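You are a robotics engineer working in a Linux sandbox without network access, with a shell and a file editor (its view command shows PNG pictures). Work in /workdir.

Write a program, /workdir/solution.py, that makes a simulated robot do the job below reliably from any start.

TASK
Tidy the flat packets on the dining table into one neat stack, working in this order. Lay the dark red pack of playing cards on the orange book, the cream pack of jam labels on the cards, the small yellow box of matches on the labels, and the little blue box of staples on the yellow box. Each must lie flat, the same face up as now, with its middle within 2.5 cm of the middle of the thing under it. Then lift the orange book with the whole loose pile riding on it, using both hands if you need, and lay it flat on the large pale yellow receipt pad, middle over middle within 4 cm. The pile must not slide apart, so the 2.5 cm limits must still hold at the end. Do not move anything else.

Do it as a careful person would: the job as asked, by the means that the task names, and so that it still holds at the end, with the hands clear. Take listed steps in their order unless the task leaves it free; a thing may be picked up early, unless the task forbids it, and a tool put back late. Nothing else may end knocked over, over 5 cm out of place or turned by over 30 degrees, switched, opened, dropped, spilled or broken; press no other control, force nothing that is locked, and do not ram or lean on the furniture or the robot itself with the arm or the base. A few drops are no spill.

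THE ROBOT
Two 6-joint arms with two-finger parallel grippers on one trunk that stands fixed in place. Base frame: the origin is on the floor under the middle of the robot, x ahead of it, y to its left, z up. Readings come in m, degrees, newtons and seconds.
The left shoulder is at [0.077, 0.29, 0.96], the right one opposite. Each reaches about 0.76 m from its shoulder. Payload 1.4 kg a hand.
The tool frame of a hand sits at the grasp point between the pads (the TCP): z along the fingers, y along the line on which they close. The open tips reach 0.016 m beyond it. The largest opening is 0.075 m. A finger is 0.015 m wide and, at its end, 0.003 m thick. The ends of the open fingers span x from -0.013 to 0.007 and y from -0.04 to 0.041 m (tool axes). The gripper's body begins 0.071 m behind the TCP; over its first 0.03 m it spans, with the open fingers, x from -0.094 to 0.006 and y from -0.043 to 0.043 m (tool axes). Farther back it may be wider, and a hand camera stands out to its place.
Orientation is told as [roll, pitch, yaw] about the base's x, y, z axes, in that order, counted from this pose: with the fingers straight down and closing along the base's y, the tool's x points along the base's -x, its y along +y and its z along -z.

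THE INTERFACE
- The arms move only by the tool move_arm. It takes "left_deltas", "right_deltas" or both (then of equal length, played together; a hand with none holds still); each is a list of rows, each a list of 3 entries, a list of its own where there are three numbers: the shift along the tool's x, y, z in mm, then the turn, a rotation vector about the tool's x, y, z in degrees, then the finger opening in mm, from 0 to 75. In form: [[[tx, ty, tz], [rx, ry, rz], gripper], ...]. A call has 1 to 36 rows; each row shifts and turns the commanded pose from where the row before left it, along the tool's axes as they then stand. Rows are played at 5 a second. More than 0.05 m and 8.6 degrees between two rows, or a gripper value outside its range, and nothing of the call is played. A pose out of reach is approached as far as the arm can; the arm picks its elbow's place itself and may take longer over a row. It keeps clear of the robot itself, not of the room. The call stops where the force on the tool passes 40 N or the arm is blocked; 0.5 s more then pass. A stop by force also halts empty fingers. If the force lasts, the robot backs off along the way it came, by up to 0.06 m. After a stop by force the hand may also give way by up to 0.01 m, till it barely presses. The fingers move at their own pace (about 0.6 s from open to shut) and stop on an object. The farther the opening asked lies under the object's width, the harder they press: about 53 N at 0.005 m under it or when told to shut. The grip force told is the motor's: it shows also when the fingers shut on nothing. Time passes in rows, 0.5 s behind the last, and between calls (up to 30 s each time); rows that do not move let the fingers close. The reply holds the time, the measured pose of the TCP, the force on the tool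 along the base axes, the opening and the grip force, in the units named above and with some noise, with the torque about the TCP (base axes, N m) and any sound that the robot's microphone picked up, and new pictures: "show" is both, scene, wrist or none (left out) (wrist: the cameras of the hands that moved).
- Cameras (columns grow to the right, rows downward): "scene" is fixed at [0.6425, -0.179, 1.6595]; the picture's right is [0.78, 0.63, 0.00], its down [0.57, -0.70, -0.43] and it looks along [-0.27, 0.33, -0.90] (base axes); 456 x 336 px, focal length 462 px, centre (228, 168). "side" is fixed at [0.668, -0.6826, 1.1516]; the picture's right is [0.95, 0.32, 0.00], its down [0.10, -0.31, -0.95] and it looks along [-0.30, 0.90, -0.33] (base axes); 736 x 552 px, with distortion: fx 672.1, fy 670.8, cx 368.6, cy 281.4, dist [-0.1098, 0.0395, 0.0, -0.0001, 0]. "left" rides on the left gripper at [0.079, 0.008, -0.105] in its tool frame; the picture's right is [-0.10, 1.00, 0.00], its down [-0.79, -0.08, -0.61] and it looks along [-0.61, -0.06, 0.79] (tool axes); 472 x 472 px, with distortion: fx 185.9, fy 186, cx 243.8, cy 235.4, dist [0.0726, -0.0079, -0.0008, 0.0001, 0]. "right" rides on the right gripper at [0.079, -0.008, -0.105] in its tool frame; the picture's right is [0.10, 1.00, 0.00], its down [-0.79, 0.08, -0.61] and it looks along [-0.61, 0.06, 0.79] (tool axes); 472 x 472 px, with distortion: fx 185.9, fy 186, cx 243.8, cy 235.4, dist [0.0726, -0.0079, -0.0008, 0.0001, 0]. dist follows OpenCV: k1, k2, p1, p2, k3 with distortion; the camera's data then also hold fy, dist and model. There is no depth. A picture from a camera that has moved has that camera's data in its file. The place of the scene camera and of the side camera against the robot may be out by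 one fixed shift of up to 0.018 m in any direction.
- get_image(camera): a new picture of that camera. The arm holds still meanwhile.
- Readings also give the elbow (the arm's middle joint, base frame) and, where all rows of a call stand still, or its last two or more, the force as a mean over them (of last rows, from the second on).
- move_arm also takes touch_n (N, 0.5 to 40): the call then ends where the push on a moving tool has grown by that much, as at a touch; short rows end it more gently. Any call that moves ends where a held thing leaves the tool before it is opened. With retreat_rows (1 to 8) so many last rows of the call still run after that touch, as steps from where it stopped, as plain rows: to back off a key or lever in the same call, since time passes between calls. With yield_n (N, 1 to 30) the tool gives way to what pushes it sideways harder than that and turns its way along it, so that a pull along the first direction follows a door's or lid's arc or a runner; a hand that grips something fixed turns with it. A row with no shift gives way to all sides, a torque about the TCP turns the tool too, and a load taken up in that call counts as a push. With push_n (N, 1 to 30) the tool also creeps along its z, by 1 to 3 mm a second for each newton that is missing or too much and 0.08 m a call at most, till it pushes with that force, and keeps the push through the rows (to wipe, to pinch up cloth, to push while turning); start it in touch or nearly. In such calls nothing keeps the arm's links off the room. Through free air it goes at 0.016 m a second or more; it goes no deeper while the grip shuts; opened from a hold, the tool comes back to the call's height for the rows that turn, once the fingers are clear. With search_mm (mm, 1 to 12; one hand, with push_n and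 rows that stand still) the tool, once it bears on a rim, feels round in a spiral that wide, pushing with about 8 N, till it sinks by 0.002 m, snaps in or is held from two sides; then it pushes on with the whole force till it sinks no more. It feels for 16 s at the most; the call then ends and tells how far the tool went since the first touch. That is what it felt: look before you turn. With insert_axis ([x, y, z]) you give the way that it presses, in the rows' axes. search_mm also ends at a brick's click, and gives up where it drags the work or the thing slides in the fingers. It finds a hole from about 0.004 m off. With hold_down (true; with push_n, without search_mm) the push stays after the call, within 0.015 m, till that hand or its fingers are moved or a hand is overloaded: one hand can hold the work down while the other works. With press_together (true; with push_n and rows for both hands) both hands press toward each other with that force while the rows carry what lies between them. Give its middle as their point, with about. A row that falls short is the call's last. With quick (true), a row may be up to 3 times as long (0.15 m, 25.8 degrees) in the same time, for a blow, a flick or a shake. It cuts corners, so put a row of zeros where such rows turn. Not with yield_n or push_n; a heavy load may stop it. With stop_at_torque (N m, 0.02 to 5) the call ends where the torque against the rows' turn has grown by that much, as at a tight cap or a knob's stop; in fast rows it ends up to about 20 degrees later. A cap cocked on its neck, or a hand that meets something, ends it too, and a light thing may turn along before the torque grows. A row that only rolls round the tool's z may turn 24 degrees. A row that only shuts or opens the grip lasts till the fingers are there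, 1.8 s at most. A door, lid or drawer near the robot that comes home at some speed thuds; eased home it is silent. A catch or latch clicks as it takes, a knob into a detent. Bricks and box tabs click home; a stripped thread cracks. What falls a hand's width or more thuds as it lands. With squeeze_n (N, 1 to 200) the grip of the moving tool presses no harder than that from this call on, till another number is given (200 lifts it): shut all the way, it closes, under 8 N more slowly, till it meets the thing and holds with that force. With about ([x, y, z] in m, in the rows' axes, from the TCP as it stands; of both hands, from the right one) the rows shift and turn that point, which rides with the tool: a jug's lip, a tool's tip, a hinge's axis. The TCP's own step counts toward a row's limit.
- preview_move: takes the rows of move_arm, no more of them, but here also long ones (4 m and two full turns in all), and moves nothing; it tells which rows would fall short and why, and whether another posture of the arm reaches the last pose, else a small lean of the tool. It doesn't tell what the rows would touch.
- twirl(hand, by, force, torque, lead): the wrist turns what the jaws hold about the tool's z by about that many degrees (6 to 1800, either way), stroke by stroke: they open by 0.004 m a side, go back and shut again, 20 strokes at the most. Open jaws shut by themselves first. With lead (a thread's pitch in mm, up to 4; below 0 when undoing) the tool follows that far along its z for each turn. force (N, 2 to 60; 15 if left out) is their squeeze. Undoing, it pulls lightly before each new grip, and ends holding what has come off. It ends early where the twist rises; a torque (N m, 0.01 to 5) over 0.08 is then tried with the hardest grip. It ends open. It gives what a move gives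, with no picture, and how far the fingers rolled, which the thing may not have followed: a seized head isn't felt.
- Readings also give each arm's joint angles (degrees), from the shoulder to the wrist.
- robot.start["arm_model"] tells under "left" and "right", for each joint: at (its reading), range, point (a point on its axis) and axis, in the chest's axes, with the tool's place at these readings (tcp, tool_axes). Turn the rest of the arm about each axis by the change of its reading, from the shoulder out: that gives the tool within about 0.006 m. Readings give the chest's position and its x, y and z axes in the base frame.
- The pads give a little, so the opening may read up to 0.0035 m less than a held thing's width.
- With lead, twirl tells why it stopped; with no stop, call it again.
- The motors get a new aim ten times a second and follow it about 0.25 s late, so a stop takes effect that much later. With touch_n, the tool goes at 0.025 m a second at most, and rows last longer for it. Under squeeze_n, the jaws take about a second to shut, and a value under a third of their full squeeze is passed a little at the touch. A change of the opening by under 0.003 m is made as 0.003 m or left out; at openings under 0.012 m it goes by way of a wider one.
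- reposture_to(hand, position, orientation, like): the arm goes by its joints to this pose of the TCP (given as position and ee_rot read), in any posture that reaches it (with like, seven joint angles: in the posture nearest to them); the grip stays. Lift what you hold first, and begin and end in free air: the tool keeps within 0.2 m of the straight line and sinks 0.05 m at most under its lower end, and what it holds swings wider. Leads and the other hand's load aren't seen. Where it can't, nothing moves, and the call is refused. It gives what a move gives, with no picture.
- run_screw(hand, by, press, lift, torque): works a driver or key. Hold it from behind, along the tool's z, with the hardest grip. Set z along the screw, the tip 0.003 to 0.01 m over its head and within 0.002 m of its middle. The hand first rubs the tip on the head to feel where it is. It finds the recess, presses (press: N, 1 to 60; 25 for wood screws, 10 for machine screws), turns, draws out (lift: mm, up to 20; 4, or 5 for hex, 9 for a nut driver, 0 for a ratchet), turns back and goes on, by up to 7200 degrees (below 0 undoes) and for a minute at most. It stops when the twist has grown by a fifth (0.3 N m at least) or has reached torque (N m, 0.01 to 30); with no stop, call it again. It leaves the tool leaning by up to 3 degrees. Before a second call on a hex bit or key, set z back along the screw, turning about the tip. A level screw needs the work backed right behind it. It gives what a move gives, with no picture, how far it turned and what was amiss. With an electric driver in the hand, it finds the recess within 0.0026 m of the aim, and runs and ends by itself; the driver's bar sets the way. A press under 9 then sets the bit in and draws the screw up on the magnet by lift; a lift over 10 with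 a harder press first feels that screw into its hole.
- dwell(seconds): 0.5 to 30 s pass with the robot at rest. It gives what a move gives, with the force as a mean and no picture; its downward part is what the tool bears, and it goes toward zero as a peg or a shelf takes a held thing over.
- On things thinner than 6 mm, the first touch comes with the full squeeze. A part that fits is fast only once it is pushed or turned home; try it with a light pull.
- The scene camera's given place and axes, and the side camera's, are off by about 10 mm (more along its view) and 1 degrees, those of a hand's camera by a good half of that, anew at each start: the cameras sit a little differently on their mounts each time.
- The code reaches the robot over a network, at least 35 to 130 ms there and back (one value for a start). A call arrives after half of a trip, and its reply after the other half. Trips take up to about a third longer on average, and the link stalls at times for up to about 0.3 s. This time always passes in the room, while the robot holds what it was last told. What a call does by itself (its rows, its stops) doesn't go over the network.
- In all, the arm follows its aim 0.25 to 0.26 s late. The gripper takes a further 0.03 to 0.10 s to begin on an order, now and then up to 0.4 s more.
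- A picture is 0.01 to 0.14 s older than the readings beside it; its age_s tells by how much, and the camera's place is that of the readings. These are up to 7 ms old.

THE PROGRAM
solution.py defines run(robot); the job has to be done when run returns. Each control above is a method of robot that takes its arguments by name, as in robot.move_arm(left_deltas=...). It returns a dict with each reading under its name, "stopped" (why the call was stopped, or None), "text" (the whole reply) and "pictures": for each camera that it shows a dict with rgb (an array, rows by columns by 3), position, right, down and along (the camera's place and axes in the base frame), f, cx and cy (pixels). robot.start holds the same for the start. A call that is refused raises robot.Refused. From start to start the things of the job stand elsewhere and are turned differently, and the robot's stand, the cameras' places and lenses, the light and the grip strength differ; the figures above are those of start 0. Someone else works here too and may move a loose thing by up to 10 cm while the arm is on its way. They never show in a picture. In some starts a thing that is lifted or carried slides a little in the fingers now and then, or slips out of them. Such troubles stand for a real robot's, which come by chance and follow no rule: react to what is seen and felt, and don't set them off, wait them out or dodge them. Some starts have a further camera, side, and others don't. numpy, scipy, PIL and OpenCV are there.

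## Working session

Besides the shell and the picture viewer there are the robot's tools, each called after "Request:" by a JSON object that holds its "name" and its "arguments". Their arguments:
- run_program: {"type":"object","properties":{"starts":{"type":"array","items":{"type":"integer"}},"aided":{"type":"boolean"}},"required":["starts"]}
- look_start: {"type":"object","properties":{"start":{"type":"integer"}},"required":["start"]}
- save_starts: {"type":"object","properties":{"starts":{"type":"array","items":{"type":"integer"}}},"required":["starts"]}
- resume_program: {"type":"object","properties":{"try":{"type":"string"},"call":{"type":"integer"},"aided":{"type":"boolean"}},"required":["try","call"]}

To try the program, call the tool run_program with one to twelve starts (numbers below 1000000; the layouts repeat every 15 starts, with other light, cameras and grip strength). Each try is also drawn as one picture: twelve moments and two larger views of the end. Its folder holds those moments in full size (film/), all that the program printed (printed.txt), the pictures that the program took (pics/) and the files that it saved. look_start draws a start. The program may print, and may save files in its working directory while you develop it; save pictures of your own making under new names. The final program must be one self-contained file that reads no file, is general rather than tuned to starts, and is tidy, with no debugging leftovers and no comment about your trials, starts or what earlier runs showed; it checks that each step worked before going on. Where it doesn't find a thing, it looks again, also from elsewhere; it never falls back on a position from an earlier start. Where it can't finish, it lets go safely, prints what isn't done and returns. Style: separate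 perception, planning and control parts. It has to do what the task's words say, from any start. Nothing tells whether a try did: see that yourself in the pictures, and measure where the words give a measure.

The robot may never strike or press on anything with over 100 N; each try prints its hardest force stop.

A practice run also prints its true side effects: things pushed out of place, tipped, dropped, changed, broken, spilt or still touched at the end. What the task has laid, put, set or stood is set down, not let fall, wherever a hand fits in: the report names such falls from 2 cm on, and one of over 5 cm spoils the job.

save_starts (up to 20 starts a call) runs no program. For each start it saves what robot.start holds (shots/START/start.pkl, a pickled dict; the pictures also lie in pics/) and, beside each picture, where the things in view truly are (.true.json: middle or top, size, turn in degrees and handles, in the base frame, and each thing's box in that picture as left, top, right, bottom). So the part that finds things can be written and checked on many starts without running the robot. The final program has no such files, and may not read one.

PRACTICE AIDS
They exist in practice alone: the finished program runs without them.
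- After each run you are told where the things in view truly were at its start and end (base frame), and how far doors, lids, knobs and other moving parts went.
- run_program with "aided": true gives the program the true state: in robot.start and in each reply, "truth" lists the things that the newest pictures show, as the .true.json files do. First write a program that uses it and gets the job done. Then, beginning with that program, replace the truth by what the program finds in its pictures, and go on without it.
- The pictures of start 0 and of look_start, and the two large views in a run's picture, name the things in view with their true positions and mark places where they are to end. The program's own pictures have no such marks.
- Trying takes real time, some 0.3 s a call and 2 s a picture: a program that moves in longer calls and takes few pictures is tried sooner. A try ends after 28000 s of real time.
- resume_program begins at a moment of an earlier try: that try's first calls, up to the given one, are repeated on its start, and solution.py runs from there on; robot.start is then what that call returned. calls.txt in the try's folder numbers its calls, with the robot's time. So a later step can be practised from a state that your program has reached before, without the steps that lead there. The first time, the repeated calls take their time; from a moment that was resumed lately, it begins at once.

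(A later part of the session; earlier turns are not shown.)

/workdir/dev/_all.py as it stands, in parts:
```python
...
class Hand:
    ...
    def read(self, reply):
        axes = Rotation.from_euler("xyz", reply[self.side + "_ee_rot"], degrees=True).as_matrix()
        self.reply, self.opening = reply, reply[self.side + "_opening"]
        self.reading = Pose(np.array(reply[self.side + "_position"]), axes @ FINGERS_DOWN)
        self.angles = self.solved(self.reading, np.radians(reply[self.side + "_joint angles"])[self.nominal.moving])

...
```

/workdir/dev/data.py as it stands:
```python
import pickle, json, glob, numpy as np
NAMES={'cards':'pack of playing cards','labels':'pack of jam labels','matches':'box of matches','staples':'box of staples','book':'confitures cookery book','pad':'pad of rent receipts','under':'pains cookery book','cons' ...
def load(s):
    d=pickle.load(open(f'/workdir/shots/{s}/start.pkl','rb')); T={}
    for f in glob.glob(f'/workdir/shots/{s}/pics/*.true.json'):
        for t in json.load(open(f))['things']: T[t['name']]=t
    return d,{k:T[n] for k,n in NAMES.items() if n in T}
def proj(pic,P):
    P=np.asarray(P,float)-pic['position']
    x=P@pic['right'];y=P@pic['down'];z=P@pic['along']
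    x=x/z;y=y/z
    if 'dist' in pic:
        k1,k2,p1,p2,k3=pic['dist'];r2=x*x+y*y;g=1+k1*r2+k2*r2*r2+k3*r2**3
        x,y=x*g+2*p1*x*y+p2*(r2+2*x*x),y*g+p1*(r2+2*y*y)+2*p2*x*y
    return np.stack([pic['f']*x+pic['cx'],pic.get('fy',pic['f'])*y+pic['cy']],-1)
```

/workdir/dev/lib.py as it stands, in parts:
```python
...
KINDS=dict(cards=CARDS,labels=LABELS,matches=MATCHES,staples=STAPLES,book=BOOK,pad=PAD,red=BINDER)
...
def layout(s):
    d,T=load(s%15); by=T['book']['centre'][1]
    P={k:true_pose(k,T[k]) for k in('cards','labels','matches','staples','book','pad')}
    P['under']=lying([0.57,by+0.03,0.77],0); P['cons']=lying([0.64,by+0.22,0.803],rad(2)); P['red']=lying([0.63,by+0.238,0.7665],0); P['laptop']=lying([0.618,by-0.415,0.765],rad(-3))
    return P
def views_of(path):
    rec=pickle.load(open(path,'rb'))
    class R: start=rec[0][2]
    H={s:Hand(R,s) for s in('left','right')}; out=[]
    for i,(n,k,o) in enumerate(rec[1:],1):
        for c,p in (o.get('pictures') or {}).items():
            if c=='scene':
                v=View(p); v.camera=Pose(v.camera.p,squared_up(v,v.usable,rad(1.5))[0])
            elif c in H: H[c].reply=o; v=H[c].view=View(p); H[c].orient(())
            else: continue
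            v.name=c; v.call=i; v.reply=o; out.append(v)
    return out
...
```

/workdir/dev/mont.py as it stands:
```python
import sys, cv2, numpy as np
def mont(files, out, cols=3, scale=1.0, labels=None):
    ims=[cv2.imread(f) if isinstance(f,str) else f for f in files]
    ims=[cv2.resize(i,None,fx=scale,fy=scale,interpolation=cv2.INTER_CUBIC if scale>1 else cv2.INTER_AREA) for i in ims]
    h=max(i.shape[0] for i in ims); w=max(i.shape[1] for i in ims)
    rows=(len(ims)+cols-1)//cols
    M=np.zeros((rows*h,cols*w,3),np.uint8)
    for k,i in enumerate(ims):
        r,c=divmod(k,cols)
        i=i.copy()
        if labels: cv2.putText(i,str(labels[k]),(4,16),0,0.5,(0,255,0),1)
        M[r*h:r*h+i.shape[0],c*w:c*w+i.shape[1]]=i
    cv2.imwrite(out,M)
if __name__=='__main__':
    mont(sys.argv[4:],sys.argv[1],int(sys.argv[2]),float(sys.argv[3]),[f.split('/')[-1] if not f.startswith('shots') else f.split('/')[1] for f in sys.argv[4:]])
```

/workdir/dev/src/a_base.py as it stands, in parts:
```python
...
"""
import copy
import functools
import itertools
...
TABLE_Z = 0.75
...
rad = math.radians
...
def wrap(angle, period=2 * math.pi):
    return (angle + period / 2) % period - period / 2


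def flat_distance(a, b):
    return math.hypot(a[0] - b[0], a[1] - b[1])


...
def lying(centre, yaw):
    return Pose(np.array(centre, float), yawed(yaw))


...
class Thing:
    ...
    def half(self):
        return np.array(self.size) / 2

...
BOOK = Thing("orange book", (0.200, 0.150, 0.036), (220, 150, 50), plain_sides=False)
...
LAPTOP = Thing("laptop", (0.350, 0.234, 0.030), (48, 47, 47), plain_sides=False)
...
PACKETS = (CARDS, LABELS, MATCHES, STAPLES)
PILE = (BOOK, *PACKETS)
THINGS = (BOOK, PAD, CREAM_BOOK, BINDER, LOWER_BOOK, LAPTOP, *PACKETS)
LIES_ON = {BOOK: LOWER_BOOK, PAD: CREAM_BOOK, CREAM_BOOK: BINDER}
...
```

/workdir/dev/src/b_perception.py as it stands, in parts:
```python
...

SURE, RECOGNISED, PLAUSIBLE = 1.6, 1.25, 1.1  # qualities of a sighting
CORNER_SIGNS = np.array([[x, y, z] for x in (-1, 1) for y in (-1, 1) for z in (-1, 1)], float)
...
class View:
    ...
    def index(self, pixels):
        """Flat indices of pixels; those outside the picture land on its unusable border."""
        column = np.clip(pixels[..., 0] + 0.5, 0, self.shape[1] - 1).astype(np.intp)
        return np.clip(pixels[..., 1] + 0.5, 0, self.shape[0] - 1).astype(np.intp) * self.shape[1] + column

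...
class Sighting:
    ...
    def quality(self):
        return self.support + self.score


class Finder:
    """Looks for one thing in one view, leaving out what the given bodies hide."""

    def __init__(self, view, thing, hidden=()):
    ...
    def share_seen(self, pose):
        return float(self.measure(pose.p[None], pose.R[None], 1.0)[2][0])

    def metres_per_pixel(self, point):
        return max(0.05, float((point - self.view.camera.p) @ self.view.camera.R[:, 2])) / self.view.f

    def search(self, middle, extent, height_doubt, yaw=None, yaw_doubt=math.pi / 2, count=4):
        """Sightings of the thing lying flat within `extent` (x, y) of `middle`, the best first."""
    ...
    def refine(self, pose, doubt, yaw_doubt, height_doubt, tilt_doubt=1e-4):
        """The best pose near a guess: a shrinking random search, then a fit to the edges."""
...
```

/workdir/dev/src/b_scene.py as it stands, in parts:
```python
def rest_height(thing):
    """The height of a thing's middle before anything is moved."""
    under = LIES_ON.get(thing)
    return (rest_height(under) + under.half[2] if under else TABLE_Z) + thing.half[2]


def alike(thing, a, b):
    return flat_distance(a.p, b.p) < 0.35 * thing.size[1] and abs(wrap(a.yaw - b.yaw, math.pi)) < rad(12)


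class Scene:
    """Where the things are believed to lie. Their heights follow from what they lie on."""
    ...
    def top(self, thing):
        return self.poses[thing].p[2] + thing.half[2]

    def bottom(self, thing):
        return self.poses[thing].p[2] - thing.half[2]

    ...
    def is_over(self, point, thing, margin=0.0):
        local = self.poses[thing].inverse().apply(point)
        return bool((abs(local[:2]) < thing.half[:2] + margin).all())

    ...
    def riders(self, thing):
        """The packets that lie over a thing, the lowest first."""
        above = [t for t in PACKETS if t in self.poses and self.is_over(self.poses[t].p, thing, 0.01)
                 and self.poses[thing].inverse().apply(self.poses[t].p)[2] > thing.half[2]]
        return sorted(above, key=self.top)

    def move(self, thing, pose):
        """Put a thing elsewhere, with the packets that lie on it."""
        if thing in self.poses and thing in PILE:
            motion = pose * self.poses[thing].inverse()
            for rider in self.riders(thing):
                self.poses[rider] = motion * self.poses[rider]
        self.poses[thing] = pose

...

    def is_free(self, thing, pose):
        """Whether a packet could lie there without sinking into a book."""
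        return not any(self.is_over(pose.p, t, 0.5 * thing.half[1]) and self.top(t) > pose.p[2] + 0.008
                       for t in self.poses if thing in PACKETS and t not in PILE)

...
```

```bash
cd /workdir/dev; export OMP_NUM_THREADS=1
python3 - <<'E'
def sub(path, old, new):
    s=open(path).read(); assert s.count(old)==1,(path,old,s.count(old)); open(path,'w').write(s.replace(old,new))
sub('src/a_base.py','import copy\n','import contextlib\nimport copy\n')
P='src/b_perception.py'
sub(P,'''        return self.support + self.score
''','''        return self.support + self.score

    def merit(self, expected):
        """The quality, less a toll for lying away from where the thing was expected."""
        return self.quality - 15 * np.linalg.norm(self.pose.p - expected.p)
''')
sub(P,'SURE, RECOGNISED, PLAUSIBLE = 1.6, 1.25, 1.1','SURE, RECOGNISED, PLAUSIBLE = 1.6, 1.22, 1.1')
P='src/b_scene.py'
s=open(P).read(); a=s.index('    def is_free(self')
s=s[:a]+'''    def ground(self, thing, point):
        """The height of what a thing would rest on, with its middle at or straight under a point."""
        return max([TABLE_Z] + [self.top(t) for t in self.poses
                                if t is not thing and self.is_over(point, t) and self.bottom(t) < point[2]])

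    def is_buried(self, thing, pose):
        """Whether a packet that lay there would be inside one of the large things."""
        return any(self.is_over(pose.p, t, 0.5 * thing.half[1]) and self.top(t) > pose.p[2] + 0.008
                   for t in self.poses if thing in PACKETS and t not in PILE)

    def objections(self, thing, pose):
        """How often the thing was missed at this place, and whether a packet would lack a footing there."""
        adrift = thing in PACKETS and abs(self.ground(thing, pose.p) + thing.half[2] - pose.p[2]) > 0.004
        return adrift + sum(t is thing and alike(thing, pose, p) for t, p in self.refuted)

    def candidates(self, views, thing, middle, extent):
        """Places within `extent` of `middle` where the views agree on the thing, as (merit, pose)."""
        finders = [self.finder(view, thing, middle[2]) for view in views]
        found = [s for finder in finders for s in finder.search(np.array(middle), extent, 0.005, count=3)]
        tried, ranked = [], []
        for guess in sorted(found, key=lambda s: -s.quality):
            pose = guess.pose
            if len(tried) == 5 or self.is_buried(thing, pose) or any(alike(thing, pose, p) for p in tried):
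                continue
            tried.append(pose)
            pairs = [(f, f.refine(pose, 0.007, rad(2), 0.005)) for f in finders if f.share_seen(pose) > 0.35]
            if pairs:
                weights = np.array([s.seen ** 2 / f.metres_per_pixel(pose.p) for f, s in pairs]) + 1e-9
                qualities = np.array([s.quality for _, s in pairs])
                shares = weights * np.maximum(qualities, 0.01) ** 4
                centre = np.average([s.pose.p for _, s in pairs], 0, shares)
                pose = lying([*centre[:2], middle[2]], wrap(pairs[shares.argmax()][1].pose.yaw, math.pi))
                merit = weights @ qualities / (weights.sum() + 0.1 * weights.max())
                merit -= 0.3 * self.objections(thing, pose) + 30 * max(0.0, abs(centre[2] - middle[2]) - 0.005)
                ranked.append((float(merit), pose))
        return ranked

    def haunts(self, thing):
        """Where to search for a thing, as (middle, extent)."""
        height = rest_height(thing)
        upper = next((t for t in LIES_ON if LIES_ON[t] is thing and t in self.poses), None)
        if upper and thing not in self.last_seen:
            return [([*self.poses[upper].p[:2], height], (0.1, 0.1))]
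        if thing not in PACKETS:
            return [([0.58, 0.0, height], (0.16, 0.7 if thing is LAPTOP else 0.36))]
        haunts = [([0.44, 0.03, height], (0.17, 0.48))]
        if thing in self.last_seen:
            haunts += [([*pose.p[:2], self.top(t) + thing.half[2]], (t.half[0],) * 2) for t, pose in self.poses.items()
                       if t is not thing and flat_distance(pose.p, self.last_seen[thing]) < t.half[0] + 0.15]
        return haunts

    def locate(self, views, thing):
        """Find a thing where it was or, failing that, wherever it could lie. Returns the merit of the find."""
        options, known = [], self.poses.get(thing)
        if known:
            self.last_seen[thing] = known.p
            options = [(merit + 0.2, pose) for merit, pose in self.candidates(views, thing, known.p, (0.02, 0.02))]
            if self.riders(thing) or thing not in PILE:
                options.append((SURE, known))
        if max([merit for merit, _ in options], default=0.0) < SURE + 0.1:
            for middle, extent in self.haunts(thing):
                options += [(merit - 0.5 * flat_distance(pose.p, self.last_seen.get(thing, pose.p)), pose)
                            for merit, pose in self.candidates(views, thing, middle, extent)]
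        merit, pose = max(options, key=lambda item: item[0], default=(0.0, None))
        if known and pose:
            pose = lying(pose.p, known.yaw + wrap(pose.yaw - known.yaw, math.pi))
        if merit < PLAUSIBLE:
            self.poses.pop(thing, None)
        elif thing is BOOK:
            self.move(thing, pose)
        else:
            self.poses[thing] = pose
        return merit

    def locate_all(self, views, things):
        """Locate the large things, then lost packets, then the others from the top down. Returns their merits."""
        packets = sorted((t for t in things if t in PACKETS), key=lambda t: -self.top(t) if t in self.poses else -np.inf)
        return {thing: self.locate(views, thing) for thing in [t for t in things if t not in PACKETS] + packets}

    def track(self, view, thing, reach):
        """The thing as a view shows it, within `reach` of where it is believed to be and turned much the same."""
        known = self.poses[thing]
        finder = self.finder(view, thing, known.p[2])
        best = finder.refine(known, 0.006, rad(2), 0.004)
        if best.quality < SURE + 0.2:
            others = finder.search(known.p, (reach, reach), 0.008, known.yaw, rad(6), count=2)
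            best = max([best] + others, key=lambda s: s.quality + s.merit(known))
        best.pose = lying(best.pose.p, known.yaw + wrap(best.pose.yaw - known.yaw, math.pi))
        return best
'''
open(P,'w').write(s)
E
cat > ev3.py <<'E'
from lib import *
import glob,re
from multiprocessing import Pool
KEY={v:k for k,v in KINDS.items()}
def one(path):
    s=int(re.search(r'start(\d+)',path).group(1)); V=[v for v in views_of(path) if v.name!='scene'][:6]; P=layout(s); sc=Scene(); out=[]; t0=time.time()
    P['cons']=lying(P['cons'].p,0)
    for th in THINGS:
        k=KEY[th]; C=[c for m,e in sc.haunts(th) for c in sc.candidates(V,th,m,e)]
        ok=[flat_distance(p.p,P[k].p)<0.025 and abs(wrap(p.yaw-P[k].yaw,math.pi))<rad(8) for m,p in C]
        best=max(C,key=lambda c:c[0],default=None)
        if best: sc.poses[th]=best[1]
        out.append(dict(s=s,k=k,good=max([m for (m,p),o in zip(C,ok) if o],default=0),bad=max([m for (m,p),o in zip(C,ok) if not o],default=0),err=(best[1].p-P[k].p) if best else np.zeros(3),t=time.time()-t0))
    return out
if __name__=='__main__':
    paths=sorted(sum([glob.glob(a) for a in sys.argv[1:]],[]))
    R=sum(Pool(2).map(one,paths,1),[])
    print('time',np.mean([r['t'] for r in R if r['k']=='staples'])); print('    start',np.array([float(r['s']) for r in R if r['k']=='book']).round(2))
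    for k in KEY.values():
        rs=[r for r in R if r['k']==k]; E=np.array([r['err'] for r in rs if r['good']>r['bad']]).reshape(-1,3)*1000
        print(k,'err',E.mean(0).round(1),E.std(0).round(1),'miss',[r['s'] for r in rs if r['good']<=r['bad']])
        print('    good',np.array([r['good'] for r in rs]).round(2)); print('    bad ',np.array([r['bad'] for r in rs]).round(2))
E
time python3 ev3.py '../runs/007_*/rec.pkl' '../runs/011_*/rec.pkl'
```

```text
time 29.838732212781906
    start [ 0. 11. 13.  2. 27. 32. 44.  5. 51. 54. 55.  8. 16. 22.  3.  5.]
cards err [nan nan nan] [nan nan nan] miss [0, 11, 13, 2, 27, 32, 44, 5, 51, 54, 55, 8, 16, 22, 3, 5]
    good [0 0 0 0 0 0 0 0 0 0 0 0 0 0 0 0]
    bad  [1.27 0.82 0.84 0.61 1.24 0.77 1.   1.01 0.78 0.91 0.65 0.65 0.66 1.27 0.74 0.68]
labels err [nan nan nan] [nan nan nan] miss [0, 11, 13, 2, 27, 32, 44, 5, 51, 54, 55, 8, 16, 22, 3, 5]
    good [0 0 0 0 0 0 0 0 0 0 0 0 0 0 0 0]
    bad  [1.04 0.91 0.98 1.13 0.97 0.71 0.75 0.9  1.02 1.1  1.13 0.79 1.   1.26 0.7  1.13]
matches err [nan nan nan] [nan nan nan] miss [0, 11, 13, 2, 27, 32, 44, 5, 51, 54, 55, 8, 16, 22, 3, 5]
    good [0 0 0 0 0 0 0 0 0 0 0 0 0 0 0 0]
    bad  [0.89 0.52 0.73 0.92 1.28 0.71 0.82 1.17 1.06 0.99 1.06 0.96 1.16 0.9  0.88 0.75]
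staples err [nan nan nan] [nan nan nan] miss [0, 11, 13, 2, 27, 32, 44, 5, 51, 54, 55, 8, 16, 22, 3, 5]
    good [0 0 0 0 0 0 0 0 0 0 0 0 0 0 0 0]
    bad  [0.46 0.78 0.89 0.71 0.97 0.62 0.86 0.52 0.8  0.91 0.94 0.63 0.46 0.8  0.6  0.56]
book err [nan nan nan] [nan nan nan] miss [0, 11, 13, 2, 27, 32, 44, 5, 51, 54, 55, 8, 16, 22, 3, 5]
    good [0 0 0 0 0 0 0 0 0 0 0 0 0 0 0 0]
    bad  [0.86 0.93 0.75 1.02 1.04 0.81 0.84 0.71 0.75 0.98 0.95 0.78 1.08 1.12 0.86 0.76]
pad err [nan nan nan] [nan nan nan] miss [0, 11, 13, 2, 27, 32, 44, 5, 51, 54, 55, 8, 16, 22, 3, 5]
    good [0 0 0 0 0 0 0 0 0 0 0 0 0 0 0 0]
    bad  [1.11 0.88 1.05 1.16 1.23 1.08 0.99 0.86 0.94 0.93 0.84 1.03 0.92 1.11 0.72 1.14]
red err [nan nan nan] [nan nan nan] miss [0, 11, 13, 2, 27, 32, 44, 5, 51, 54, 55, 8, 16, 22, 3, 5]
    good [0 0 0 0 0 0 0 0 0 0 0 0 0 0 0 0]
    bad  [1.02 0.79 0.6  0.88 0.93 1.01 0.6  0.81 0.   0.79 0.81 0.78 0.84 0.82 0.99 0.77]
under err [nan nan nan] [nan nan nan] miss [0, 11, 13, 2, 27, 32, 44, 5, 51, 54, 55, 8, 16, 22, 3, 5]
    good [0 0 0 0 0 0 0 0 0 0 0 0 0 0 0 0]
    bad  [0.58 0.78 0.68 0.7  0.88 1.43 0.64 0.68 0.88 1.11 0.83 0.78 0.86 0.74 0.66 0.59]
cons err [nan nan nan] [nan nan nan] miss [0, 11, 13, 2, 27, 32, 44, 5, 51, 54, 55, 8, 16, 22, 3, 5]
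    good [0 0 0 0 0 0 0 0 0 0 0 0 0 0 0 0]
    bad  [1.17 0.86 0.87 1.07 0.9  0.81 0.85 0.64 0.94 0.72 0.8  0.65 0.77 0.92 0.71 0.9 ]
laptop err [nan nan nan] [nan nan nan] miss [0, 11, 13, 2, 27, 32, 44, 5, 51, 54, 55, 8, 16, 22, 3, 5]
    good [0 0 0 0 0 0 0 0 0 0 0 0 0 0 0 0]
    bad  [0.9  0.71 0.84 1.11 0.84 0.83 0.81 0.95 0.94 0.72 0.92 0.72 0.76 0.75 0.77 0.98]/workdir/dev/ev3.py:21: RuntimeWarning: Mean of empty slice.
  print(k,'err',E.mean(0).round(1),E.std(0).round(1),'miss',[r['s'] for r in rs if r['good']<=r['bad']])
numpy/_core/_methods.py:136: RuntimeWarning: invalid value encountered in divide
  ret = um.true_divide(
numpy/_core/_methods.py:222: RuntimeWarning: Degrees of freedom <= 0 for slice
  ret = _var(a, axis=axis, dtype=dtype, out=out, ddof=ddof,
numpy/_core/_methods.py:180: RuntimeWarning: invalid value encountered in divide
  arrmean = um.true_divide(arrmean, div, out=arrmean,
numpy/_core/_methods.py:211: RuntimeWarning: invalid value encountered in divide
  ret = um.true_divide(

real	4m36.549s
user	8m32.000s
sys	0m3.207s
```

```bash
cd /workdir/dev; export OMP_NUM_THREADS=1
python3 - <<'E'
s=open('lib.py').read()
s=s.replace("elif c in H: H[c].reply=o; v=","elif c in H: H[c].read(o); v=").replace("def views_of(path):","def views_of(path,most=1000):").replace("        for c,p in (o.get('pictures') or {}).items():\n            if c=='scene':","        if sum(v.name!='scene' for v in out)>=most: break\n        for c,p in (o.get('pictures') or {}).items():\n            if c=='scene':")
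open('lib.py','w').write(s)
E
sed -i 's/views_of(path) if/views_of(path,6) if/' ev3.py
time python3 ev3.py '../runs/007_*/rec.pkl' '../runs/011_*/rec.pkl'
```

```text
time 31.56601758301258
    start [ 0. 11. 13.  2. 27. 32. 44.  5. 51. 54. 55.  8. 16. 22.  3.  5.]
cards err [2.4 2.  0. ] [1.3 1.4 0. ] miss []
    good [1.99 1.68 1.65 1.64 2.02 1.74 1.79 1.71 1.8  1.87 1.76 1.78 1.74 1.72 1.83 1.67]
    bad  [1.15 0.89 1.17 1.08 0.92 1.2  0.97 0.96 0.9  1.04 0.91 1.4  0.98 0.9  1.01 1.13]
labels err [ 3.1 -1.   0. ] [2.1 1.3 0. ] miss []
    good [2.   2.02 1.91 2.14 2.06 2.11 2.12 2.01 2.01 2.05 2.01 1.85 2.11 2.2  1.99 2.01]
    bad  [1.71 1.75 1.51 1.46 1.67 1.68 1.38 1.4  1.7  1.63 1.63 1.34 1.62 1.18 1.75 1.63]
matches err [2.2 0.5 0. ] [0.9 1.3 0. ] miss []
    good [2.06 1.81 1.99 2.01 2.07 1.9  1.97 1.73 1.75 1.95 1.51 1.9  1.88 1.9  1.9  1.81]
    bad  [1.38 1.27 1.25 1.25 1.65 1.22 1.29 1.19 1.1  1.09 1.16 1.12 1.13 1.21 1.1  1.17]
staples err [3.  0.2 0.5] [1.5 1.4 0. ] miss []
    good [1.8  1.73 1.73 1.8  1.78 1.72 1.52 1.81 1.81 1.79 1.86 1.59 1.71 1.83 1.78 1.79]
    bad  [0.66 0.68 0.   0.61 0.88 0.54 0.82 0.6  0.78 0.84 0.73 0.   0.55 0.   0.78 0.6 ]
book err [-0.2  1.7  0. ] [0.9 1.  0. ] miss []
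    good [2.18 2.14 2.08 2.1  2.05 1.98 1.99 1.84 1.67 2.09 1.89 1.91 2.17 2.14 2.07 1.82]
    bad  [1.08 1.24 0.84 1.05 1.28 0.95 1.43 1.1  1.08 1.26 1.21 1.11 1.22 1.02 1.16 0.98]
pad err [4.  1.6 0. ] [0.7 1.  0. ] miss []
    good [2.04 1.91 1.98 1.97 1.95 2.01 2.05 1.98 2.01 1.96 1.98 1.9  1.94 1.91 1.99 1.97]
    bad  [1.24 1.16 1.35 1.18 1.19 1.16 1.01 1.26 1.27 1.16 1.1  1.34 1.19 1.24 1.19 1.39]
red err [7.  6.7 0. ] [3.7 1.3 0. ] miss []
    good [1.71 1.81 1.76 1.85 1.77 1.98 1.88 1.9  1.82 1.86 1.86 1.87 1.71 1.62 1.84 1.91]
    bad  [1.47 1.54 1.57 1.49 1.56 1.56 1.52 1.46 1.52 1.63 1.6  1.57 1.51 1.4  1.54 1.39]
under err [1.8 2.  0. ] [4.3 1.7 0. ] miss []
    good [1.61 1.37 1.66 1.59 1.31 1.5  1.59 1.64 1.43 1.41 1.6  1.66 1.42 1.6  1.66 1.59]
    bad  [1.08 0.86 0.93 1.14 1.06 1.18 0.97 1.   1.05 1.07 1.07 1.08 1.11 1.02 1.07 1.07]
cons err [-0.3  0.6 -0. ] [1.5 1.4 0. ] miss []
    good [1.91 1.7  1.73 1.87 1.77 1.66 1.8  1.62 1.67 1.77 1.81 1.54 1.7  1.76 1.74 1.61]
    bad  [1.32 0.9  1.09 1.26 1.11 1.13 1.09 1.09 1.22 1.36 1.28 1.2  1.24 1.11 1.15 1.11]
laptop err [5.2 7.3 0. ] [3.8 5.6 0. ] miss [44]
    good [1.72 1.77 1.71 1.88 1.75 1.82 0.   1.9  1.95 1.84 1.83 1.7  1.82 1.72 1.82 1.85]
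    bad  [1.29 1.29 1.16 1.19 1.23 1.14 1.71 1.19 1.27 1.21 1.23 1.05 1.12 1.13 1.22 1.2 ]
real	4m32.011s
user	8m25.525s
sys	0m1.565s
```

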